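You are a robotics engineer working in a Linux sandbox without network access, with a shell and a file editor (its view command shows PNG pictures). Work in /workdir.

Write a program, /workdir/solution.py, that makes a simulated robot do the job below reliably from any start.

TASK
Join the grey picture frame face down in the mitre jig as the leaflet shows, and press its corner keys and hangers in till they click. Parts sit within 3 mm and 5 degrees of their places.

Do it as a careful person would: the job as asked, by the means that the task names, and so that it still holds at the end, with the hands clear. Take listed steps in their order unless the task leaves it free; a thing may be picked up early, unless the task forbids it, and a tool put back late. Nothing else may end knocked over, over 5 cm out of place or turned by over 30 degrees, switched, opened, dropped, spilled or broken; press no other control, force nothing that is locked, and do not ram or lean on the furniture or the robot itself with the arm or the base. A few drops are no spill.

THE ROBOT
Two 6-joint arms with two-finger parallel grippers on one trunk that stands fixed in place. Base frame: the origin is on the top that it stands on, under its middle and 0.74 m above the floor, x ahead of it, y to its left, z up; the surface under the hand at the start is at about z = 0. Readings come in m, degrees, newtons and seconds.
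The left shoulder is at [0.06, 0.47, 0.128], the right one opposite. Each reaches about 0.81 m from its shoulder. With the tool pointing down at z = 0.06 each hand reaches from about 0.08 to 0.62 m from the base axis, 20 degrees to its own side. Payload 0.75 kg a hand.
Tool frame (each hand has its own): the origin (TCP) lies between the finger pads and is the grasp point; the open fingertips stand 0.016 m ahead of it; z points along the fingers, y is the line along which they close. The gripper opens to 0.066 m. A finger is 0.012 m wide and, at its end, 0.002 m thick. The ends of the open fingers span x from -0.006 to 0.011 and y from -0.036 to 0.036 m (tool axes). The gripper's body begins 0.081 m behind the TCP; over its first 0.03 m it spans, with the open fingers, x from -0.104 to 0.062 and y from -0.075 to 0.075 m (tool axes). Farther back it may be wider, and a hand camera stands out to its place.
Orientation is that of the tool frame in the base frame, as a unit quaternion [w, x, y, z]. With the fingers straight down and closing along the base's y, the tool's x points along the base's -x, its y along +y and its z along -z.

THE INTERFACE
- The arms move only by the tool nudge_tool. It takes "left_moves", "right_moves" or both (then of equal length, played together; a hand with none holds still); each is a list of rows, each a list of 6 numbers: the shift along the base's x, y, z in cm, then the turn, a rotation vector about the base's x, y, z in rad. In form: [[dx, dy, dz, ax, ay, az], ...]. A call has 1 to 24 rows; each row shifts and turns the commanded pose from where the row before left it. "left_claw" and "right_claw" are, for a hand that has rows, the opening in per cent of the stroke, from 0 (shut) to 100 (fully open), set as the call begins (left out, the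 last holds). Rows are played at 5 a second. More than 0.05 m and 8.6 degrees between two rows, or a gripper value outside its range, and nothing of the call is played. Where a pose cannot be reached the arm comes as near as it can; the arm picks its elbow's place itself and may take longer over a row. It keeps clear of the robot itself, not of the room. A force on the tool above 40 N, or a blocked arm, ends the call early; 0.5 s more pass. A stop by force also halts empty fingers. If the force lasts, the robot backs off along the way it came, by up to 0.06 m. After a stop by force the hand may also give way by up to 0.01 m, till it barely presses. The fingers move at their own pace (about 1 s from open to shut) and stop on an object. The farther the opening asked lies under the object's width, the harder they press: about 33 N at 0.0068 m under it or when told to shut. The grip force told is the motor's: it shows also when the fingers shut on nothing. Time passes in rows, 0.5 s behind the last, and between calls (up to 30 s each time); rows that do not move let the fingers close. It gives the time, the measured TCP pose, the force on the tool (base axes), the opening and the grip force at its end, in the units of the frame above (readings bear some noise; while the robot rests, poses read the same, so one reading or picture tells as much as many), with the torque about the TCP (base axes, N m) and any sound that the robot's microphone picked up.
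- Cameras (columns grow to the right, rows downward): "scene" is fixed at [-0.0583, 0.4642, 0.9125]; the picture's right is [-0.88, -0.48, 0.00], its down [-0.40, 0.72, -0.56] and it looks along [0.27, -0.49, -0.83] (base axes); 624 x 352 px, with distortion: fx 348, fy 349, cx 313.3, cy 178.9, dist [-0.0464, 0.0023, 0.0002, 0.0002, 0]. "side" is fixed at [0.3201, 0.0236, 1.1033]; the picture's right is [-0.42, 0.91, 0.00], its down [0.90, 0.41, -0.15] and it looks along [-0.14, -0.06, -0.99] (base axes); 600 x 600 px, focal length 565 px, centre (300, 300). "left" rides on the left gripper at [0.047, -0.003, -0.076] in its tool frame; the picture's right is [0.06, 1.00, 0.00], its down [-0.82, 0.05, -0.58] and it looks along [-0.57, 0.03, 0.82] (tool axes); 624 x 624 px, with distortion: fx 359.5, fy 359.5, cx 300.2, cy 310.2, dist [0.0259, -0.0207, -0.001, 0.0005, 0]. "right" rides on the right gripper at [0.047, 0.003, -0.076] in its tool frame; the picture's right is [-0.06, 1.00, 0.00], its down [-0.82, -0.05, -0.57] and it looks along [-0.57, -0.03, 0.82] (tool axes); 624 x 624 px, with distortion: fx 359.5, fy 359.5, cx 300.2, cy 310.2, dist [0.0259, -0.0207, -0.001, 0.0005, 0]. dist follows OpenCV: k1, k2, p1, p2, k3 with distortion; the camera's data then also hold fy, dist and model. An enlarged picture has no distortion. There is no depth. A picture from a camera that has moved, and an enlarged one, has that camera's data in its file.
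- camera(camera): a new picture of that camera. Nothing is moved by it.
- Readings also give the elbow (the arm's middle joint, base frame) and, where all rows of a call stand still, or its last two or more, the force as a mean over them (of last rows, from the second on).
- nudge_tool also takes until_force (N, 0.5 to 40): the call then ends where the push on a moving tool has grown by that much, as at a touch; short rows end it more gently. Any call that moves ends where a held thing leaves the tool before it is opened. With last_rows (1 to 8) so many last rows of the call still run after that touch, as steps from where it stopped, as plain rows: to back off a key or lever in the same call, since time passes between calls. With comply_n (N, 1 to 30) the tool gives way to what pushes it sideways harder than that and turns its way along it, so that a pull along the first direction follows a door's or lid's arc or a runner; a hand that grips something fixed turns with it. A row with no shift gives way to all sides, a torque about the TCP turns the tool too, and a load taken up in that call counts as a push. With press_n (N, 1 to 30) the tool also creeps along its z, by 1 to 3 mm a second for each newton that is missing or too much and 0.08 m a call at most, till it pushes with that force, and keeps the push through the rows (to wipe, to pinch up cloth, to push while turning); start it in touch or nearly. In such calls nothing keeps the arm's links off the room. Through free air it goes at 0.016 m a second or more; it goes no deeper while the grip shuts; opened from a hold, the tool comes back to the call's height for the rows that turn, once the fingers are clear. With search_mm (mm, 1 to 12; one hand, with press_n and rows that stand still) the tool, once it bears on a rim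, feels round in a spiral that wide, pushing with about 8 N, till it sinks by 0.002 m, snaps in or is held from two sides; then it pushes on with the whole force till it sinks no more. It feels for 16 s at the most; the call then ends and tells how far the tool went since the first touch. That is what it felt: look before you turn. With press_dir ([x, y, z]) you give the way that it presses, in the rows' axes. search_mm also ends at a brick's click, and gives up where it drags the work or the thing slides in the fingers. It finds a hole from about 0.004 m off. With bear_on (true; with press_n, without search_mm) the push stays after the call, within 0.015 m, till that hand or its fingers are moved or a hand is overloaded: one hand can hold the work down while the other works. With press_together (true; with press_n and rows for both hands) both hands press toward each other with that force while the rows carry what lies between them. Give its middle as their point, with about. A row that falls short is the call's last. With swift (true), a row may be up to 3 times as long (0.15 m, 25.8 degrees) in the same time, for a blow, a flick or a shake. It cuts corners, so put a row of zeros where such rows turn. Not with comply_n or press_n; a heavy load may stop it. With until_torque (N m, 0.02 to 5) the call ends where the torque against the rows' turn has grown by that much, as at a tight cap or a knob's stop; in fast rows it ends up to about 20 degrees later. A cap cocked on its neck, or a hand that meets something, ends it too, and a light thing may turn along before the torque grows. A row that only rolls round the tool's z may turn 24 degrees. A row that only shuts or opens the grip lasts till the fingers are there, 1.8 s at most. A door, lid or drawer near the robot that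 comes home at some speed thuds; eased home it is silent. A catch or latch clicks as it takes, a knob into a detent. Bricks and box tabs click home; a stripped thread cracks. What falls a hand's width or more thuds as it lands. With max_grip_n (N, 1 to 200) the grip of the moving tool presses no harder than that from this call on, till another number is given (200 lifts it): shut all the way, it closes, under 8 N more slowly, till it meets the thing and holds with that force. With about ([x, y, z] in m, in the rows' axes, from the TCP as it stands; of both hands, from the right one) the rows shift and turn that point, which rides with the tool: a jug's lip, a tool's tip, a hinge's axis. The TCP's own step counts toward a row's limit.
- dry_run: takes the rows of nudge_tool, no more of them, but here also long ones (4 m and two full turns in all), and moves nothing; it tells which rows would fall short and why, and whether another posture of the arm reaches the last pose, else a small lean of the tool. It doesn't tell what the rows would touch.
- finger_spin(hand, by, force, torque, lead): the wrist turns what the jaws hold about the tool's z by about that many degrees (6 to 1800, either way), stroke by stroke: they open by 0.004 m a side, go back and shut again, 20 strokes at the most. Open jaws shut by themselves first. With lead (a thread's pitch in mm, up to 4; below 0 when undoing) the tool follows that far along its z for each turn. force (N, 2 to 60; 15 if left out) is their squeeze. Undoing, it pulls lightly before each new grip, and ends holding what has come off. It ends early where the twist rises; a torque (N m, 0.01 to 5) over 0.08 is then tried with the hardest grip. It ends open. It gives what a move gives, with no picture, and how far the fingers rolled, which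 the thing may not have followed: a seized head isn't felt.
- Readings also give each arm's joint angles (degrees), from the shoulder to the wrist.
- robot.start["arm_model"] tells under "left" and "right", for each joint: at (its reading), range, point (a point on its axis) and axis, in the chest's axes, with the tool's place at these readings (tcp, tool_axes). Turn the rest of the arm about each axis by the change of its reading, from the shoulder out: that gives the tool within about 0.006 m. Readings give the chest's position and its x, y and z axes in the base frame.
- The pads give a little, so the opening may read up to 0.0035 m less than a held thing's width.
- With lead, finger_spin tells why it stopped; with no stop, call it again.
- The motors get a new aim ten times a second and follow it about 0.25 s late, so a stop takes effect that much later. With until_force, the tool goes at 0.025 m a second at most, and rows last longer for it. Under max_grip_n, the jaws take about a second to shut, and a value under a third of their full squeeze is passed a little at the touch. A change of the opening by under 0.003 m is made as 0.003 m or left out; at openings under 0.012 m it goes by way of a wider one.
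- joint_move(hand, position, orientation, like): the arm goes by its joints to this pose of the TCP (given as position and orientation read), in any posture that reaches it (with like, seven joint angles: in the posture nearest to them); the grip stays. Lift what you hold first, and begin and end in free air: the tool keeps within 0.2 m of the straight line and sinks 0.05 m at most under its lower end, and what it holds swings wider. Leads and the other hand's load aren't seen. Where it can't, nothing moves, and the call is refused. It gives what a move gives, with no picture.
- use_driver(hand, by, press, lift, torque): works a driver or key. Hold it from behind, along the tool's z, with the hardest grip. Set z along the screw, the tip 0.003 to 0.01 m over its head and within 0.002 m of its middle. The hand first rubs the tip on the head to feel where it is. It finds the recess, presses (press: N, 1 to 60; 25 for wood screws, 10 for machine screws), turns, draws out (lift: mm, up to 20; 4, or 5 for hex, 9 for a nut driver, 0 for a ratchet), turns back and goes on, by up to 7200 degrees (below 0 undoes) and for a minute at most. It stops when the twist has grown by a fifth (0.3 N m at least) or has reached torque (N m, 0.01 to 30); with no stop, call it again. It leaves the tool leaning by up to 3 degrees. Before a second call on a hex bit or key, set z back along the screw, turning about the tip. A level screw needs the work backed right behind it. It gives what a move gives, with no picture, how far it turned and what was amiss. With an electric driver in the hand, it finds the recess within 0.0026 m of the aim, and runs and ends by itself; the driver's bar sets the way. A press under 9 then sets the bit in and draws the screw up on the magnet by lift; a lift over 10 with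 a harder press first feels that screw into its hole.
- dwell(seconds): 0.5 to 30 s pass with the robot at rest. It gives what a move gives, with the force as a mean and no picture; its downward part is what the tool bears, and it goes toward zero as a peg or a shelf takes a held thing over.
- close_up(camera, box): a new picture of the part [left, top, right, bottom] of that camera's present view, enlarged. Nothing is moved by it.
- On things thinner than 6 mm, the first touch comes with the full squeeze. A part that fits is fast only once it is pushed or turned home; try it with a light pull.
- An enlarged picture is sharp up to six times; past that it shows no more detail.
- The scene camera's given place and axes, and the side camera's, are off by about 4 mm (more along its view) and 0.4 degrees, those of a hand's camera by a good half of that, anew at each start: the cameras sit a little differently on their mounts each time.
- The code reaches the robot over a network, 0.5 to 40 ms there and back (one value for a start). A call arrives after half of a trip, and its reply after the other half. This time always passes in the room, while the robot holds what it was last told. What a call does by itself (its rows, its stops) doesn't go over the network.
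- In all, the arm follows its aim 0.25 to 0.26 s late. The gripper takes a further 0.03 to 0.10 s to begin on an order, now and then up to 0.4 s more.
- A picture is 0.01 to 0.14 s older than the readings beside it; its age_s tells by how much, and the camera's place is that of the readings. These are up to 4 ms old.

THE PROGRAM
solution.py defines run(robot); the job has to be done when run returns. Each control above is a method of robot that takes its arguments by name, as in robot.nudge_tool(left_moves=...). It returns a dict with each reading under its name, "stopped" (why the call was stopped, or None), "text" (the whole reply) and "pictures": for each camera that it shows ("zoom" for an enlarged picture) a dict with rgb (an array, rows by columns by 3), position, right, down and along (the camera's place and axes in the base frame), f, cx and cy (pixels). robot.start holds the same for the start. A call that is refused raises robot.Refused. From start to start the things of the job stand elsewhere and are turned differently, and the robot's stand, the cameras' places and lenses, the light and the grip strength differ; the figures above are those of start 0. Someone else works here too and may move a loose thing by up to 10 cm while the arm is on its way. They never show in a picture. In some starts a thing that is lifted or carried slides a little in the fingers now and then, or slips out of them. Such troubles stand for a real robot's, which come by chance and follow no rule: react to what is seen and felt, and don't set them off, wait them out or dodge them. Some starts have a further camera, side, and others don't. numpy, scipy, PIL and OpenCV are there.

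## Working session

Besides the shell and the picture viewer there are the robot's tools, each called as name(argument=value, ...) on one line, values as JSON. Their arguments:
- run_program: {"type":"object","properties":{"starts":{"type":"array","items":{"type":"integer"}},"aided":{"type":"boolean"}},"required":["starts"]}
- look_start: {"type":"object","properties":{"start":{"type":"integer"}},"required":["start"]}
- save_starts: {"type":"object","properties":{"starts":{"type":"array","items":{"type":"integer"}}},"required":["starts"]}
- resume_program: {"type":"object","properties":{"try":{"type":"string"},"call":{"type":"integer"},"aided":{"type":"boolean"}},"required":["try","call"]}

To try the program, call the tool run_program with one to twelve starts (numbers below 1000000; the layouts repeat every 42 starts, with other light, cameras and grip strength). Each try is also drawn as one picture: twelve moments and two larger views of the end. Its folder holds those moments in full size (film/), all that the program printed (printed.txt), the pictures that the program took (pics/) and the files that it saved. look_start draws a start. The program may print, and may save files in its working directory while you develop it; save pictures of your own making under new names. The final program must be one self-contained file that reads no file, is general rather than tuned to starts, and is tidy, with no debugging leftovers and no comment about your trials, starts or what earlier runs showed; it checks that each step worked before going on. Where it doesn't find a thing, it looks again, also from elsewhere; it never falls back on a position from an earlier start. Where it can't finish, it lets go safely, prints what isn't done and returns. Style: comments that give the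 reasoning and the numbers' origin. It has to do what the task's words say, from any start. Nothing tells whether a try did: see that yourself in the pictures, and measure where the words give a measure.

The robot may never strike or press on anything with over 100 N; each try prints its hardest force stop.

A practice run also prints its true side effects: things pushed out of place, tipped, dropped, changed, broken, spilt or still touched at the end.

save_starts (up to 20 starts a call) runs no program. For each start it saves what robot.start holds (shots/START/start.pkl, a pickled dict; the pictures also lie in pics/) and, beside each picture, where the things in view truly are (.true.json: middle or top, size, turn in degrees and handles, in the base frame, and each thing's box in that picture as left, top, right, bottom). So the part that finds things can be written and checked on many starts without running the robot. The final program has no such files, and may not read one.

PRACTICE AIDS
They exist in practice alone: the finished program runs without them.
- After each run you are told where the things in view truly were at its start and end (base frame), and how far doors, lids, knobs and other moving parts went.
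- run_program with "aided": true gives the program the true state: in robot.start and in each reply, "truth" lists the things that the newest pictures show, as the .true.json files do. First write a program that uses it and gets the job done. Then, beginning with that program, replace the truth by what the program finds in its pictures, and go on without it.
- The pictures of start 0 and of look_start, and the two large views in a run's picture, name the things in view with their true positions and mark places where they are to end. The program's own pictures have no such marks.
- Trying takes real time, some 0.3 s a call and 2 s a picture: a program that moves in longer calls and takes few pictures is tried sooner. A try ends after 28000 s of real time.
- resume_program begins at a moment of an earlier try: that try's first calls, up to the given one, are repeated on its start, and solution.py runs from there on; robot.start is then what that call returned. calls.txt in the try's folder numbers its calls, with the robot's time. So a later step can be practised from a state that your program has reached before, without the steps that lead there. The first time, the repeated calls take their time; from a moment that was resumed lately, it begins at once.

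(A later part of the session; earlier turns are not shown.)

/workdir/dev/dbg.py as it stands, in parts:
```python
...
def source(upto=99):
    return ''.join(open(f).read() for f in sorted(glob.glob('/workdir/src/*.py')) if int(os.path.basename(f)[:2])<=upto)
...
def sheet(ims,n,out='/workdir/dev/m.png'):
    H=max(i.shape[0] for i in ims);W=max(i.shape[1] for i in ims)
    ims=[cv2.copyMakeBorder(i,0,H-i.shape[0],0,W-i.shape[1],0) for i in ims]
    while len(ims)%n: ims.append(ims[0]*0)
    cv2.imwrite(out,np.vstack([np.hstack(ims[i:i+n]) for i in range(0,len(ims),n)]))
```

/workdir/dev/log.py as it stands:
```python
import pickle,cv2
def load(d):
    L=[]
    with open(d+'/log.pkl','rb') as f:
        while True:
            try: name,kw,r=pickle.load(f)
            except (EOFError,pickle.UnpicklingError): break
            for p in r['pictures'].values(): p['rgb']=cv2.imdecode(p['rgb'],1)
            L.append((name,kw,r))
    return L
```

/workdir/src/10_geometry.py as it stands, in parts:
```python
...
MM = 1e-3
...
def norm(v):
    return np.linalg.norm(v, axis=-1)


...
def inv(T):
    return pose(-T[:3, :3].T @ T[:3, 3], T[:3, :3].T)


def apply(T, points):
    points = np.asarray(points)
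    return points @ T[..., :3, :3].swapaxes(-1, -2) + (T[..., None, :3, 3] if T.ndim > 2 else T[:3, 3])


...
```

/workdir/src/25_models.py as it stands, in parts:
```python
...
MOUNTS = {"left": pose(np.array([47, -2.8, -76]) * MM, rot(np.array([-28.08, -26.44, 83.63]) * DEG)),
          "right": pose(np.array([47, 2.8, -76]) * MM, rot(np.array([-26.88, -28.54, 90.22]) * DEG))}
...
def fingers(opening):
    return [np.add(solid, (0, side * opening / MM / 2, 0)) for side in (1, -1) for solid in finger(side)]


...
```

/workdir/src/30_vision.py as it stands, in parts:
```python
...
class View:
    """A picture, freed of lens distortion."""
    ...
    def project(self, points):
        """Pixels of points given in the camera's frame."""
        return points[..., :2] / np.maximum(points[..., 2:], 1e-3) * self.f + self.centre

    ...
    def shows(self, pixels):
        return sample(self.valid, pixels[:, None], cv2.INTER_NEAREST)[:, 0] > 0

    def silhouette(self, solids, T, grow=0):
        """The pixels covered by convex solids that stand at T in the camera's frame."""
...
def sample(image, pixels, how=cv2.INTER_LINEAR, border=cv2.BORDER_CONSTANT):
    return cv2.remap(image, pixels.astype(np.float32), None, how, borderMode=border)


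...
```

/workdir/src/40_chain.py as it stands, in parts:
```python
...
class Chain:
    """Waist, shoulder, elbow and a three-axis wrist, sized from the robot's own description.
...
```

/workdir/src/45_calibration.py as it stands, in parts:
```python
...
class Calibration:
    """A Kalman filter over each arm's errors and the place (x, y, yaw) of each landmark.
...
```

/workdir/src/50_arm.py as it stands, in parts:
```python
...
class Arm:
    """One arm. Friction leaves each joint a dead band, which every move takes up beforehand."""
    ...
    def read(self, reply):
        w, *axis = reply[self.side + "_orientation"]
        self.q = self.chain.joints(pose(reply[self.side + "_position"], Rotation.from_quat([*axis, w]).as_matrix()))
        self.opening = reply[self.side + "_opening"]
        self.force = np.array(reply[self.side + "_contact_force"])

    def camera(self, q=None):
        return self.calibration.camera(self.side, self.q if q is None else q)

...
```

run_program(starts=[1,2,3,4,5,7,12,13,16,20,35,37], aided=true)

```text
start 1: the program ran to its end; ended at 65 s after 43 calls; force stops 0; side effects: none; picture: runs/012_start1/film.png
truly, at the start (base frame, m): plain long moulding middle [0.315, 0.367, 0.016], turned 6.0 degrees; plain short moulding middle [0.361, 0.503, 0.016], turned -159.0 degrees; drilled long moulding middle [0.309, 0.427, 0.016], turned 6.0 degrees; drilled short moulding middle [0.321, 0.307, 0.016], turned 6.0 degrees; corner key middle [0.27, -0.334, 0.009], turned 106.0 degrees; corner key middle [0.181, -0.123, 0.012], turned -108.0 degrees; corner key middle [0.255, -0.227, 0.017], turned 180.0 degrees; corner key middle [0.36, -0.331, 0.009], turned 140.0 degrees; bridge hanger middle [0.349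, -0.21, 0.011], turned 103.0 degrees; bridge hanger middle [0.427, -0.314, 0.007], turned 83.0 degrees; fittings board middle [0.31, -0.21, 0.009], turned -90.0 degrees; mitre jig middle [0.29, 0.07, 0.014], turned -90.0 degrees; moulding board middle [0.312, 0.397, 0.003], turned -84.0 degrees; joining leaflet middle [0.563, 0.024, 0.133], turned -87.0 degrees; lantern plinth middle [0.564, -0.382, 0.012], turned -64.0 degrees
truly, at the end (base frame, m): plain long moulding middle [0.315, 0.367, 0.016], turned 6.0 degrees; plain short moulding middle [0.361, 0.503, 0.016], turned -159.0 degrees; drilled long moulding middle [0.309, 0.427, 0.016], turned 6.0 degrees; drilled short moulding middle [0.321, 0.307, 0.016], turned 6.0 degrees; corner key middle [0.27, -0.334, 0.009], turned 106.0 degrees; corner key middle [0.181, -0.123, 0.012], turned -108.0 degrees; corner key middle [0.255, -0.227, 0.017], turned 180.0 degrees; corner key middle [0.36, -0.331, 0.009], turned 140.0 degrees; bridge hanger middle [0.349, -0.21, 0.011], turned 103.0 degrees; bridge hanger middle [0.427, -0.314, 0.007], turned 83.0 degrees; moulding board middle [0.312, 0.397, 0.003], turned -84.0 degrees; fittings board middle [0.31, -0.21, 0.009], turned -90.0 degrees; lantern plinth middle [0.564, -0.382, 0.012], turned -64.0 degrees

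start 2: the program ran to its end; ended at 81 s after 51 calls; force stops 0; side effects: none; picture: runs/012_start2/film.png
truly, at the start (base frame, m): plain long moulding middle [0.32, 0.345, 0.016], turned 0.0 degrees; plain short moulding middle [0.33, 0.5, 0.016], turned 151.0 degrees; drilled long moulding middle [0.32, 0.405, 0.016], turned 0.0 degrees; drilled short moulding middle [0.371, 0.262, 0.016], turned -4.0 degrees; corner key middle [0.221, -0.328, 0.009], turned 179.0 degrees; corner key middle [0.235, -0.243, 0.017], turned -86.0 degrees; corner key middle [0.308, -0.143, 0.017], turned -86.0 degrees; corner key middle [0.387, -0.269, 0.018], turned 130.0 degrees; bridge hanger middle [0.423, -0.128, 0.009], turned -16.0 degrees; bridge hanger middle [0.376, -0.197, 0.011], turned 18.0 degrees; fittings board middle [0.305, -0.201, 0.009], turned -86.0 degrees; moulding board middle [0.32, 0.375, 0.003], turned -90.0 degrees; mitre jig middle [0.29, 0.07, 0.014], turned -90.0 degrees; joining leaflet middle [0.581, 0.072, 0.133], turned -89.0 degrees; lantern plinth middle [0.562, -0.404, 0.012], turned -101.0 degrees
truly, at the end (base frame, m): plain long moulding middle [0.32, 0.345, 0.016], turned 0.0 degrees; plain short moulding middle [0.33, 0.5, 0.016], turned 151.0 degrees; drilled long moulding middle [0.32, 0.405, 0.016], turned 0.0 degrees; drilled short moulding middle [0.371, 0.262, 0.016], turned -4.0 degrees; corner key middle [0.221, -0.328, 0.009], turned 179.0 degrees; corner key middle [0.235, -0.243, 0.017], turned -86.0 degrees; corner key middle [0.308, -0.143, 0.017], turned -86.0 degrees; corner key middle [0.387, -0.269, 0.018], turned 130.0 degrees; bridge hanger middle [0.423, -0.128, 0.009], turned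 -16.0 degrees; bridge hanger middle [0.376, -0.197, 0.011], turned 18.0 degrees; moulding board middle [0.32, 0.375, 0.003], turned -90.0 degrees; lantern plinth middle [0.562, -0.404, 0.012], turned -101.0 degrees; fittings board middle [0.305, -0.201, 0.009], turned -86.0 degrees

start 3: the program ran to its end; ended at 55 s after 37 calls; force stops 0; side effects: none; picture: runs/012_start3/film.png
truly, at the start (base frame, m): plain long moulding middle [0.411, 0.206, 0.016], turned -172.0 degrees; plain short moulding middle [0.344, 0.361, 0.016], turned 16.0 degrees; drilled long moulding middle [0.289, 0.27, 0.016], turned 11.0 degrees; drilled short moulding middle [0.366, 0.14, 0.016], turned 6.0 degrees; corner key middle [0.202, -0.342, 0.017], turned 157.0 degrees; corner key middle [0.252, -0.448, 0.015], turned -130.0 degrees; corner key middle [0.317, -0.293, 0.017], turned 24.0 degrees; corner key middle [0.432, -0.291, 0.009], turned -161.0 degrees; bridge hanger middle [0.353, -0.425, 0.011], turned -104.0 degrees; bridge hanger middle [0.41, -0.36, 0.011], turned -71.0 degrees; mitre jig middle [0.29, -0.08, 0.014], turned -90.0 degrees; fittings board middle [0.304, -0.372, 0.009], turned -84.0 degrees; joining leaflet middle [0.575, -0.08, 0.133], turned -90.0 degrees; moulding board middle [0.295, 0.24, 0.003], turned -79.0 degrees; lantern plinth middle [0.54, -0.531, 0.012], turned -62.0 degrees
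truly, at the end (base frame, m): plain long moulding middle [0.411, 0.206, 0.016], turned -172.0 degrees; plain short moulding middle [0.344, 0.361, 0.016], turned 16.0 degrees; drilled long moulding middle [0.289, 0.27, 0.016], turned 11.0 degrees; drilled short moulding middle [0.366, 0.14, 0.016], turned 6.0 degrees; corner key middle [0.202, -0.342, 0.017], turned 157.0 degrees; corner key middle [0.252, -0.448, 0.015], turned -130.0 degrees; corner key middle [0.317, -0.293, 0.017], turned 24.0 degrees; corner key middle [0.432, -0.291, 0.009], turned -161.0 degrees; bridge hanger middle [0.353, -0.425, 0.011], turned -104.0 degrees; bridge hanger middle [0.41, -0.36, 0.011], turned -71.0 degrees; fittings board middle [0.304, -0.372, 0.009], turned -84.0 degrees; lantern plinth middle [0.54, -0.531, 0.012], turned -62.0 degrees; moulding board middle [0.295, 0.24, 0.003], turned -79.0 degrees

start 4: the program ran to its end; ended at 69 s after 46 calls; force stops 0; side effects: none; picture: runs/012_start4/film.png
truly, at the start (base frame, m): plain long moulding middle [0.289, 0.227, 0.016], turned 0.0 degrees; plain short moulding middle [0.264, 0.414, 0.01], turned 0.0 degrees; drilled long moulding middle [0.289, 0.287, 0.016], turned 0.0 degrees; drilled short moulding middle [0.289, 0.167, 0.016], turned 0.0 degrees; corner key middle [0.182, -0.267, 0.009], turned 40.0 degrees; corner key middle [0.425, -0.341, 0.015], turned 104.0 degrees; corner key middle [0.331, -0.245, 0.017], turned -93.0 degrees; corner key middle [0.216, -0.394, 0.012], turned 80.0 degrees; bridge hanger middle [0.357, -0.41, 0.009], turned 151.0 degrees; bridge hanger middle [0.314, -0.398, 0.009], turned -68.0 degrees; mitre jig middle [0.29, -0.03, 0.014], turned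 -90.0 degrees; fittings board middle [0.321, -0.302, 0.009], turned -93.0 degrees; joining leaflet middle [0.562, 0.052, 0.133], turned -90.0 degrees; moulding board middle [0.289, 0.257, 0.003], turned -90.0 degrees; lantern plinth middle [0.588, -0.493, 0.012], turned -70.0 degrees
truly, at the end (base frame, m): plain long moulding middle [0.289, 0.227, 0.016], turned 0.0 degrees; plain short moulding middle [0.264, 0.414, 0.01], turned 0.0 degrees; drilled long moulding middle [0.289, 0.287, 0.016], turned 0.0 degrees; drilled short moulding middle [0.289, 0.167, 0.016], turned 0.0 degrees; corner key middle [0.182, -0.267, 0.009], turned 40.0 degrees; corner key middle [0.425, -0.341, 0.015], turned 104.0 degrees; corner key middle [0.331, -0.245, 0.017], turned -93.0 degrees; corner key middle [0.216, -0.394, 0.012], turned 80.0 degrees; bridge hanger middle [0.357, -0.41, 0.009], turned 151.0 degrees; bridge hanger middle [0.314, -0.398, 0.009], turned -68.0 degrees; fittings board middle [0.321, -0.302, 0.009], turned -93.0 degrees; moulding board middle [0.289, 0.257, 0.003], turned -90.0 degrees; lantern plinth middle [0.588, -0.493, 0.012], turned -70.0 degrees

start 5: the program ran to its end; ended at 65 s after 42 calls; force stops 0; side effects: none; picture: runs/012_start5/film.png
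truly, at the start (base frame, m): plain long moulding middle [0.251, 0.19, 0.016], turned 178.0 degrees; plain short moulding middle [0.322, 0.33, 0.016], turned 1.0 degrees; drilled long moulding middle [0.324, 0.27, 0.016], turned 1.0 degrees; drilled short moulding middle [0.289, 0.133, 0.016], turned -5.0 degrees; corner key middle [0.286, -0.465, 0.009], turned -142.0 degrees; corner key middle [0.37, -0.476, 0.012], turned -61.0 degrees; corner key middle [0.212, -0.413, 0.017], turned 174.0 degrees; corner key middle [0.439, -0.382, 0.009], turned -9.0 degrees; bridge hanger middle [0.405, -0.262, 0.011], turned -57.0 degrees; bridge hanger middle [0.248, -0.351, 0.011], turned -171.0 degrees; fittings board middle [0.31, -0.36, 0.009], turned -90.0 degrees; lantern plinth middle [0.57, -0.553, 0.012], turned -112.0 degrees; moulding board middle [0.325, 0.24, 0.003], turned -89.0 degrees; joining leaflet middle [0.587, -0.098, 0.133], turned -90.0 degrees; mitre jig middle [0.29, -0.08, 0.014], turned -90.0 degrees
truly, at the end (base frame, m): plain long moulding middle [0.251, 0.19, 0.016], turned 178.0 degrees; plain short moulding middle [0.322, 0.33, 0.016], turned 1.0 degrees; drilled long moulding middle [0.324, 0.27, 0.016], turned 1.0 degrees; drilled short moulding middle [0.289, 0.133, 0.016], turned -5.0 degrees; corner key middle [0.286, -0.465, 0.009], turned -142.0 degrees; corner key middle [0.37, -0.476, 0.012], turned -61.0 degrees; corner key middle [0.212, -0.413, 0.017], turned 174.0 degrees; corner key middle [0.439, -0.382, 0.009], turned -9.0 degrees; bridge hanger middle [0.405, -0.262, 0.011], turned -57.0 degrees; bridge hanger middle [0.248, -0.351, 0.011], turned -171.0 degrees; fittings board middle [0.31, -0.36, 0.009], turned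 -90.0 degrees; moulding board middle [0.325, 0.24, 0.003], turned -89.0 degrees; lantern plinth middle [0.57, -0.553, 0.012], turned -112.0 degrees

start 7: the program ran to its end; ended at 66 s after 43 calls; force stops 0; side effects: none; picture: runs/012_start7/film.png
truly, at the start (base frame, m): plain long moulding middle [0.315, 0.177, 0.016], turned 0.0 degrees; plain short moulding middle [0.283, 0.324, 0.016], turned 17.0 degrees; drilled long moulding middle [0.315, 0.237, 0.016], turned 0.0 degrees; drilled short moulding middle [0.315, 0.117, 0.016], turned 0.0 degrees; corner key middle [0.182, -0.271, 0.009], turned 117.0 degrees; corner key middle [0.429, -0.467, 0.009], turned -113.0 degrees; corner key middle [0.306, -0.307, 0.017], turned -92.0 degrees; corner key middle [0.43, -0.311, 0.009], turned -88.0 degrees; bridge hanger middle [0.379, -0.313, 0.018], turned -92.0 degrees; bridge hanger middle [0.421, -0.406, 0.009], turned -11.0 degrees; mitre jig middle [0.29, -0.08, 0.014], turned -90.0 degrees; joining leaflet middle [0.569, -0.034, 0.133], turned -92.0 degrees; moulding board middle [0.315, 0.207, 0.003], turned -90.0 degrees; fittings board middle [0.296, -0.364, 0.009], turned -92.0 degrees
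truly, at the end (base frame, m): plain long moulding middle [0.315, 0.177, 0.016], turned 0.0 degrees; plain short moulding middle [0.283, 0.324, 0.016], turned 17.0 degrees; drilled long moulding middle [0.315, 0.237, 0.016], turned 0.0 degrees; drilled short moulding middle [0.315, 0.117, 0.016], turned 0.0 degrees; corner key middle [0.182, -0.271, 0.009], turned 117.0 degrees; corner key middle [0.429, -0.467, 0.009], turned -113.0 degrees; corner key middle [0.306, -0.307, 0.017], turned -92.0 degrees; corner key middle [0.43, -0.311, 0.009], turned -88.0 degrees; bridge hanger middle [0.379, -0.313, 0.018], turned -92.0 degrees; bridge hanger middle [0.421, -0.406, 0.009], turned -11.0 degrees; fittings board middle [0.296, -0.364, 0.009], turned -92.0 degrees; lantern plinth middle [0.554, -0.557, 0.012], turned -67.0 degrees; moulding board middle [0.315, 0.207, 0.003], turned -90.0 degrees

start 12: the program ran to its end; ended at 78 s after 50 calls; force stops 0; side effects: none; picture: runs/012_start12/film.png
truly, at the start (base frame, m): plain long moulding middle [0.286, 0.259, 0.016], turned -4.0 degrees; plain short moulding middle [0.294, 0.379, 0.016], turned -4.0 degrees; drilled long moulding middle [0.29, 0.319, 0.016], turned -4.0 degrees; drilled short moulding middle [0.282, 0.199, 0.016], turned -4.0 degrees; corner key middle [0.251, -0.293, 0.016], turned 3.0 degrees; corner key middle [0.341, -0.32, 0.017], turned -5.0 degrees; corner key middle [0.385, -0.244, 0.017], turned 115.0 degrees; corner key middle [0.253, -0.452, 0.009], turned -108.0 degrees; bridge hanger middle [0.439, -0.311, 0.009], turned 76.0 degrees; bridge hanger middle [0.408, -0.364, 0.011], turned -94.0 degrees; mitre jig middle [0.29, -0.03, 0.014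], turned -90.0 degrees; moulding board middle [0.288, 0.289, 0.003], turned -94.0 degrees; joining leaflet middle [0.568, -0.104, 0.133], turned -87.0 degrees; fittings board middle [0.31, -0.31, 0.009], turned -90.0 degrees
truly, at the end (base frame, m): plain long moulding middle [0.286, 0.259, 0.016], turned -4.0 degrees; plain short moulding middle [0.294, 0.379, 0.016], turned -4.0 degrees; drilled long moulding middle [0.29, 0.319, 0.016], turned -4.0 degrees; drilled short moulding middle [0.282, 0.199, 0.016], turned -4.0 degrees; corner key middle [0.251, -0.293, 0.016], turned 3.0 degrees; corner key middle [0.341, -0.32, 0.017], turned -5.0 degrees; corner key middle [0.385, -0.244, 0.017], turned 115.0 degrees; corner key middle [0.253, -0.452, 0.009], turned -108.0 degrees; bridge hanger middle [0.439, -0.311, 0.009], turned 76.0 degrees; bridge hanger middle [0.408, -0.364, 0.011], turned -94.0 degrees; fittings board middle [0.31, -0.31, 0.009], turned -90.0 degrees; moulding board middle [0.288, 0.289, 0.003], turned -94.0 degrees; lantern plinth middle [0.579, -0.549, 0.012], turned -92.0 degrees

start 13: the program ran to its end; ended at 72 s after 49 calls; force stops 0; side effects: none; picture: runs/012_start13/film.png
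truly, at the start (base frame, m): plain long moulding middle [0.308, 0.293, 0.016], turned -8.0 degrees; plain short moulding middle [0.377, 0.402, 0.016], turned 166.0 degrees; drilled long moulding middle [0.316, 0.353, 0.016], turned -8.0 degrees; drilled short moulding middle [0.3, 0.234, 0.016], turned -8.0 degrees; corner key middle [0.198, -0.22, 0.012], turned -51.0 degrees; corner key middle [0.347, -0.418, 0.012], turned -101.0 degrees; corner key middle [0.4, -0.28, 0.017], turned -52.0 degrees; corner key middle [0.285, -0.22, 0.012], turned 162.0 degrees; bridge hanger middle [0.288, -0.314, 0.011], turned -9.0 degrees; bridge hanger middle [0.438, -0.4, 0.009], turned 82.0 degrees; fittings board middle [0.31, -0.325, 0.009], turned -90.0 degrees; mitre jig middle [0.29, -0.03, 0.014], turned -90.0 degrees; joining leaflet middle [0.539, -0.06, 0.133], turned -90.0 degrees; moulding board middle [0.312, 0.323, 0.003], turned -98.0 degrees; lantern plinth middle [0.584, -0.513, 0.012], turned -81.0 degrees
truly, at the end (base frame, m): plain long moulding middle [0.308, 0.293, 0.016], turned -8.0 degrees; plain short moulding middle [0.377, 0.402, 0.016], turned 166.0 degrees; drilled long moulding middle [0.316, 0.353, 0.016], turned -8.0 degrees; drilled short moulding middle [0.3, 0.234, 0.016], turned -8.0 degrees; corner key middle [0.198, -0.22, 0.012], turned -51.0 degrees; corner key middle [0.347, -0.418, 0.012], turned -101.0 degrees; corner key middle [0.4, -0.28, 0.017], turned -52.0 degrees; corner key middle [0.285, -0.22, 0.012], turned 162.0 degrees; bridge hanger middle [0.288, -0.314, 0.011], turned -9.0 degrees; bridge hanger middle [0.438, -0.4, 0.009], turned 82.0 degrees; fittings board middle [0.31, -0.325, 0.009], turned -90.0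 degrees; moulding board middle [0.312, 0.323, 0.003], turned -98.0 degrees; lantern plinth middle [0.584, -0.513, 0.012], turned -81.0 degrees

start 16: the program ran to its end; ended at 66 s after 45 calls; force stops 0; side effects: none; picture: runs/012_start16/film.png
truly, at the start (base frame, m): plain long moulding middle [0.23, 0.276, 0.016], turned -179.0 degrees; plain short moulding middle [0.323, 0.403, 0.016], turned -1.0 degrees; drilled long moulding middle [0.321, 0.343, 0.016], turned -1.0 degrees; drilled short moulding middle [0.318, 0.223, 0.016], turned -1.0 degrees; corner key middle [0.187, -0.262, 0.009], turned 136.0 degrees; corner key middle [0.272, -0.358, 0.017], turned 93.0 degrees; corner key middle [0.338, -0.307, 0.015], turned 79.0 degrees; corner key middle [0.336, -0.405, 0.015], turned 68.0 degrees; bridge hanger middle [0.239, -0.222, 0.011], turned 151.0 degrees; bridge hanger middle [0.383, -0.376, 0.018], turned -96.0 degrees; mitre jig middle [0.29, -0.03, 0.014], turned -90.0 degrees; joining leaflet middle [0.547, -0.056, 0.133], turned -90.0 degrees; fittings board middle [0.308, -0.328, 0.009], turned -96.0 degrees; moulding board middle [0.321, 0.313, 0.003], turned -91.0 degrees
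truly, at the end (base frame, m): plain long moulding middle [0.23, 0.276, 0.016], turned -179.0 degrees; plain short moulding middle [0.323, 0.403, 0.016], turned -1.0 degrees; drilled long moulding middle [0.321, 0.343, 0.016], turned -1.0 degrees; drilled short moulding middle [0.318, 0.223, 0.016], turned -1.0 degrees; corner key middle [0.187, -0.262, 0.009], turned 136.0 degrees; corner key middle [0.272, -0.358, 0.017], turned 93.0 degrees; corner key middle [0.338, -0.307, 0.015], turned 79.0 degrees; corner key middle [0.336, -0.405, 0.015], turned 68.0 degrees; bridge hanger middle [0.239, -0.222, 0.011], turned 151.0 degrees; bridge hanger middle [0.383, -0.376, 0.018], turned -96.0 degrees; fittings board middle [0.308, -0.328, 0.009], turned -96.0 degrees; moulding board middle [0.321, 0.313, 0.003], turned -91.0 degrees; lantern plinth middle [0.559, -0.456, 0.012], turned -70.0 degrees

start 20: the program ran to its end; ended at 88 s after 61 calls; force stops 0; side effects: none; picture: runs/012_start20/film.png
truly, at the start (base frame, m): plain long moulding middle [0.282, 0.245, 0.016], turned 2.0 degrees; plain short moulding middle [0.278, 0.365, 0.016], turned 2.0 degrees; drilled long moulding middle [0.28, 0.305, 0.016], turned 2.0 degrees; drilled short moulding middle [0.284, 0.185, 0.016], turned 2.0 degrees; corner key middle [0.24, -0.276, 0.018], turned 12.0 degrees; corner key middle [0.238, -0.347, 0.017], turned -90.0 degrees; corner key middle [0.416, -0.361, 0.015], turned 92.0 degrees; corner key middle [0.441, -0.257, 0.009], turned 122.0 degrees; bridge hanger middle [0.344, -0.409, 0.009], turned 41.0 degrees; bridge hanger middle [0.275, -0.463, 0.005], turned -12.0 degrees; mitre jig middle [0.29, -0.03, 0.014],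 turned -90.0 degrees; joining leaflet middle [0.578, -0.012, 0.133], turned -89.0 degrees; fittings board middle [0.31, -0.31, 0.009], turned -90.0 degrees; moulding board middle [0.281, 0.275, 0.003], turned -88.0 degrees
truly, at the end (base frame, m): plain long moulding middle [0.282, 0.245, 0.016], turned 2.0 degrees; plain short moulding middle [0.278, 0.365, 0.016], turned 2.0 degrees; drilled long moulding middle [0.28, 0.305, 0.016], turned 2.0 degrees; drilled short moulding middle [0.284, 0.185, 0.016], turned 2.0 degrees; corner key middle [0.24, -0.276, 0.018], turned 12.0 degrees; corner key middle [0.238, -0.347, 0.017], turned -90.0 degrees; corner key middle [0.416, -0.361, 0.015], turned 92.0 degrees; corner key middle [0.441, -0.257, 0.009], turned 122.0 degrees; bridge hanger middle [0.344, -0.409, 0.009], turned 41.0 degrees; bridge hanger middle [0.275, -0.463, 0.005], turned -12.0 degrees; fittings board middle [0.31, -0.31, 0.009], turned -90.0 degrees; moulding board middle [0.281, 0.275, 0.003], turned -88.0 degrees; lantern plinth middle [0.571, -0.528, 0.012], turned -70.0 degrees

start 35: the program ran to its end; ended at 84 s after 54 calls; force stops 0; side effects: none; picture: runs/012_start35/film.png
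truly, at the start (base frame, m): plain long moulding middle [0.309, 0.249, 0.016], turned 3.0 degrees; plain short moulding middle [0.302, 0.369, 0.016], turned 3.0 degrees; drilled long moulding middle [0.305, 0.309, 0.016], turned 3.0 degrees; drilled short moulding middle [0.312, 0.189, 0.016], turned 3.0 degrees; corner key middle [0.428, -0.229, 0.012], turned -53.0 degrees; corner key middle [0.187, -0.25, 0.012], turned 169.0 degrees; corner key middle [0.266, -0.307, 0.015], turned 177.0 degrees; corner key middle [0.283, -0.405, 0.012], turned -83.0 degrees; bridge hanger middle [0.194, -0.197, 0.009], turned -173.0 degrees; bridge hanger middle [0.44, -0.374, 0.009], turned 102.0 degrees; mitre jig middle [0.29, -0.03, 0.014], turned -90.0 degrees; moulding board middle [0.307, 0.279, 0.003], turned -87.0 degrees; joining leaflet middle [0.575, -0.03, 0.133], turned -90.0 degrees; fittings board middle [0.31, -0.31, 0.009], turned -90.0 degrees
truly, at the end (base frame, m): plain long moulding middle [0.309, 0.249, 0.016], turned 3.0 degrees; plain short moulding middle [0.302, 0.369, 0.016], turned 3.0 degrees; drilled long moulding middle [0.305, 0.309, 0.016], turned 3.0 degrees; drilled short moulding middle [0.312, 0.189, 0.016], turned 3.0 degrees; corner key middle [0.428, -0.229, 0.012], turned -53.0 degrees; corner key middle [0.187, -0.25, 0.012], turned 169.0 degrees; corner key middle [0.266, -0.307, 0.015], turned 177.0 degrees; corner key middle [0.283, -0.405, 0.012], turned -83.0 degrees; bridge hanger middle [0.194, -0.197, 0.009], turned -173.0 degrees; bridge hanger middle [0.44, -0.374, 0.009], turned 102.0 degrees; fittings board middle [0.31, -0.31, 0.009], turned -90.0 degrees; moulding board middle [0.307, 0.279, 0.003], turned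 -87.0 degrees; lantern plinth middle [0.593, -0.517, 0.012], turned -77.0 degrees

start 37: the program ran to its end; ended at 67 s after 43 calls; force stops 0; side effects: none; picture: runs/012_start37/film.png
truly, at the start (base frame, m): plain long moulding middle [0.289, 0.259, 0.016], turned -12.0 degrees; plain short moulding middle [0.383, 0.392, 0.016], turned -173.0 degrees; drilled long moulding middle [0.302, 0.317, 0.016], turned -12.0 degrees; drilled short moulding middle [0.277, 0.2, 0.016], turned -12.0 degrees; corner key middle [0.242, -0.306, 0.016], turned -11.0 degrees; corner key middle [0.265, -0.372, 0.015], turned -44.0 degrees; corner key middle [0.344, -0.215, 0.012], turned 161.0 degrees; corner key middle [0.399, -0.314, 0.015], turned 82.0 degrees; bridge hanger middle [0.316, -0.313, 0.011], turned -25.0 degrees; bridge hanger middle [0.38, -0.369, 0.018], turned -93.0 degrees; mitre jig middle [0.29, -0.03, 0.014], turned -90.0 degrees; joining leaflet middle [0.56, -0.094, 0.133], turned -89.0 degrees; fittings board middle [0.302, -0.324, 0.009], turned -93.0 degrees; moulding board middle [0.295, 0.288, 0.003], turned -102.0 degrees; lantern plinth middle [0.571, -0.484, 0.012], turned -64.0 degrees
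truly, at the end (base frame, m): plain long moulding middle [0.289, 0.259, 0.016], turned -12.0 degrees; plain short moulding middle [0.383, 0.392, 0.016], turned -173.0 degrees; drilled long moulding middle [0.302, 0.317, 0.016], turned -12.0 degrees; drilled short moulding middle [0.277, 0.2, 0.016], turned -12.0 degrees; corner key middle [0.242, -0.306, 0.016], turned -11.0 degrees; corner key middle [0.265, -0.372, 0.015], turned -44.0 degrees; corner key middle [0.344, -0.215, 0.012], turned 161.0 degrees; corner key middle [0.399, -0.314, 0.015], turned 82.0 degrees; bridge hanger middle [0.316, -0.313, 0.011], turned -25.0 degrees; bridge hanger middle [0.38, -0.369, 0.018], turned -93.0 degrees; fittings board middle [0.302, -0.324, 0.009], turned -93.0 degrees; moulding board middle [0.295, 0.288, 0.003], turned -102.0 degrees; lantern plinth middle [0.571, -0.484, 0.012], turned -64.0 degrees
```

```bash
cd /workdir; ls runs; sed 's/  */ /g' runs/012_start1/say.txt | grep -v "^left\|^right" | cut -c1-140; for d in runs/012_*; do grep -c settle $d/say.txt; done | xargs
```

```text
002_start1
005_start1
006_start1
007_start0
007_start2
007_start5
008_start9
009_start3
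009_start4
010_start0
011_start0
012_start1
012_start12
012_start13
012_start16
012_start2
012_start20
012_start3
012_start35
012_start37
012_start4
012_start5
012_start7
goal 0.01
 settle 0 [-0.42 -1.68 18.82 -0.23 -0.34 -0.34] [-0.16 0.98 -0.47 0.19 -0.27 0.23] 0.0 [-7.6 9.1 -2.1]
 settle 1 [-0.16 -0.85 -1.39 0.23 -0.23 0.11] [-0.16 0.76 0.47 0.19 -0.27 -0.18] 0.6 [ 2.3 -0.1 6.4]
goal 0
 settle 0 [-0.2 -0.89 8.61 0.23 -0.23 0.11] [-0.16 0.76 0.47 0.19 -0.27 -0.18] 0.0 [ 2.3 -0.1 6.4]
 settle 1 [-0.75 -0.98 -2.5 0.34 -0.23 0.11] [-0.15 0.81 0.23 0.15 -0.23 -0.05] 0.0 [1.7 0. 5. ]
 settle 2 [ 0.1 0.86 -0.2 0.11 0. -0.11] [-0.06 0.8 -0.47 0.13 0.27 0.21] 0.7 [-7. 8.8 -4.4]
 settle 3 [ 0.17 1.16 0.31 0.11 -0.11 -0.11] [-0.09 0.73 -0.28 0.19 0.25 -0.23] 1.0 [-6.2 8.4 -3.1]
 settle 4 [0.9 0.4 0.48 0.46 0.34 0.46] [ 0.08 0.79 -0.32 -0.19 0.27 0.23] 1.8 [-2. 3.7 0. ]
 settle 5 [ 0.04 0.26 -0.59 0.46 -0.23 -0.23] [ 0.16 0.88 -0.28 -0.19 0.26 0.15] 1.8 [-4.5 4.9 0.5]
goal (2, 0, 0)
 settle 0 [-1.96 0.27 -0.59 0.46 -0.23 -0.23] [ 0.16 0.88 -0.28 -0.19 0.26 0.15] 0.0 [-4.5 4.9 0.5]
 settle 1 [-0.02 -0.53 -1.28 0.46 -0.46 -0.23] [ 0.09 0.61 -0.37 -0.16 -0.27 -0.08] 0.9 [-7.1 7.2 -0.7]
goal (0, -2, 0)
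 settle 0 [-0.03 -2.53 -1.3 0.46 -0.46 -0.23] [ 0.09 0.61 -0.37 -0.16 -0.27 -0.08] 0.0 [-7.1 7.2 -0.7]
 settle 1 [-0.04 1.39 0.91 0.11 -0.11 0.46] [-0. 0.54 -0.18 -0.18 -0.27 0.23] 0.5 [-6.1 8.5 -1. ]
 settle 2 [-0.09 1.03 -0.58 0.23 -0.34 -0.23] [ 0.16 0.93 -0.24 -0.08 0.27 0.04] 0.6 [-5.9 5.1 -1.8]
 settle 3 [ 0.41 0.31 -0.98 0.34 -0.34 -0. ] [ 0.16 0.89 -0.47 -0.16 0.27 -0.17] 1.1 [-8.3 8.3 -3.7]
goal (-1, 1, -3)
 settle 0 [ 1.39 1.29 2.03 0.34 -0.34 -0. ] [ 0.16 0.89 -0.47 -0.16 0.27 -0.17] 0.0 [-8.3 8.3 -3.7]
 settle 1 [-0.2 -1.23 0.31 0.11 -0.34 0.11] [-0.01 -1.03 0.47 -0.07 -0.27 -0.23] 1.1 [ 8. -11.6 2.3]
 settle 2 [ 0.34 -1.66 0.6 -0.11 0.11 0.11] [-0.16 -0.7 0.11 0.18 -0.04 -0.23] 1.7 [ 9.5 -8.2 2.5]
 settle 3 [ 0.13 0.07 0.68 -0.23 0.46 0.11] [-0.06 -0.68 0.11 -0.01 -0.22 0.04] 1.7 [ 5.3 -4.9 0. ]
18 25 24 20 25 36 12 27 18 21 16 16
```

```bash
cd /workdir/dev; cat > t_col.py <<'E'
from dbg import *
import log,sys
def say(*a): pass
exec(source(50)); np.set_printoptions(precision=2,suppress=True,linewidth=190,floatmode='fixed',sign=' ')
class R: pass
def views(d):
    L=log.load(d); r=R(); r.start=L[0][2]; cal=Calibration({s:Chain(r.start,s) for s in MOUNTS}); arms={s:Arm(r,s,cal) for s in MOUNTS}; V=[]
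    for name,kw,x in L[1:]:
        if name=='camera':
            a=arms[kw['camera']]; v=View(x['pictures'][a.side]); v.valid[v.silhouette([f*MM for f in fingers(a.opening)],a.tips,12)]=0; v.side=a.side; v.q=a.q; v.pose=a.camera(); V.append(v)
        else:
            for a in arms.values(): a.read(x)
    return L,V
def table(V):
    S=[]
    for v in V:
        g=np.stack(np.meshgrid(np.arange(.1,.43,.004),np.arange(-.5,.5,.004),[0]),-1).reshape(-1,3); c=apply(inv(v.pose),g); px=v.project(c)[c[:,2]>.05]; px=px[v.shows(px)]
        S.append(sample(v.tones,px[:,None])[:,0])
    S=np.vstack(S); S=S[S[:,0]>np.median(S[:,0])-0.2]
    H,a,b=np.histogram2d(S[:,1],S[:,2],120,[[-.6,.6],[-.4,.8]]); H=cv2.GaussianBlur(H,(0,0),2); i,j=np.unravel_index(H.argmax(),H.shape)
    m=norm(S[:,1:]-[a[i]+.005,b[j]+.005])<.04; return np.median(S[m],0),m.mean(),np.percentile(S[m,0],[2,98])
if __name__=='__main__':
  ims=[]
  for d in sorted(glob.glob('/workdir/runs/012_*')):
    L,V=views(d)
    for h in MOUNTS:
        W=[v for v in V if v.side==h]; t,fr,br=table(W[:4]); print(d[-8:],h,t,'%.2f'%fr,br-t[0])
        if d.split('start')[1] in sys.argv[1:]:
            v=W[2] if h=='left' else W[3]; rel=cv2.GaussianBlur(v.tones,(0,0),1)-t
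            row=[np.clip(v.rgb[:,:,::-1]*1.2,0,255).astype('u1')]+[cv2.applyColorMap(np.clip(128+rel[...,k]*g,0,255).astype('u1'),cv2.COLORMAP_TURBO) for k,g in((0,128),(1,400),(2,256))]
            ims+=[cv2.resize(i,None,fx=.62,fy=.62,interpolation=cv2.INTER_AREA) for i in row]
  sheet(ims,4)
E
python t_col.py 3 13
```

```text
2_start1 left [ 4.86 -0.04  0.09] 0.51 [-0.42  0.23]
2_start1 right [ 4.86 -0.09  0.07] 0.63 [-0.26  0.16]
_start12 left [ 4.82 -0.03  0.12] 0.42 [-0.28  0.29]
_start12 right [ 4.76 -0.02  0.14] 0.52 [-0.28  0.19]
_start13 left [ 5.21  0.03  0.15] 0.52 [-0.39  0.20]
_start13 right [ 5.06  0.00  0.13] 0.54 [-0.31  0.10]
_start16 left [ 4.91 -0.03  0.15] 0.48 [-0.34  0.29]
_start16 right [ 4.90 -0.03  0.13] 0.56 [-0.30  0.17]
2_start2 left [ 4.90  0.01  0.18] 0.46 [-0.41  0.20]
2_start2 right [ 4.79 -0.02  0.17] 0.63 [-0.23  0.19]
_start20 left [ 4.88 -0.01  0.17] 0.42 [-0.27  0.26]
_start20 right [ 4.86  0.05  0.18] 0.50 [-0.29  0.18]
2_start3 left [ 4.88 -0.00  0.18] 0.48 [-0.30  0.27]
2_start3 right [ 4.78 -0.05  0.14] 0.47 [-0.30  0.14]
_start35 left [ 4.88 -0.01  0.13] 0.48 [-0.34  0.28]
_start35 right [ 4.96 -0.02  0.12] 0.51 [-0.36  0.16]
_start37 left [ 4.89  0.01  0.14] 0.44 [-0.29  0.27]
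_start37 right [ 4.88  0.04  0.16] 0.54 [-0.35  0.15]
2_start4 left [ 4.90 -0.06  0.10] 0.40 [-0.39  0.20]
2_start4 right [ 4.81 -0.06  0.12] 0.47 [-0.33  0.18]
2_start5 left [ 4.83 -0.03  0.16] 0.55 [-0.29  0.26]
2_start5 right [ 4.89  0.03  0.17] 0.47 [-0.36  0.18]
2_start7 left [ 5.01 -0.10  0.04] 0.53 [-0.32  0.24]
2_start7 right [ 4.92  0.02  0.11] 0.44 [-0.38  0.14]
```

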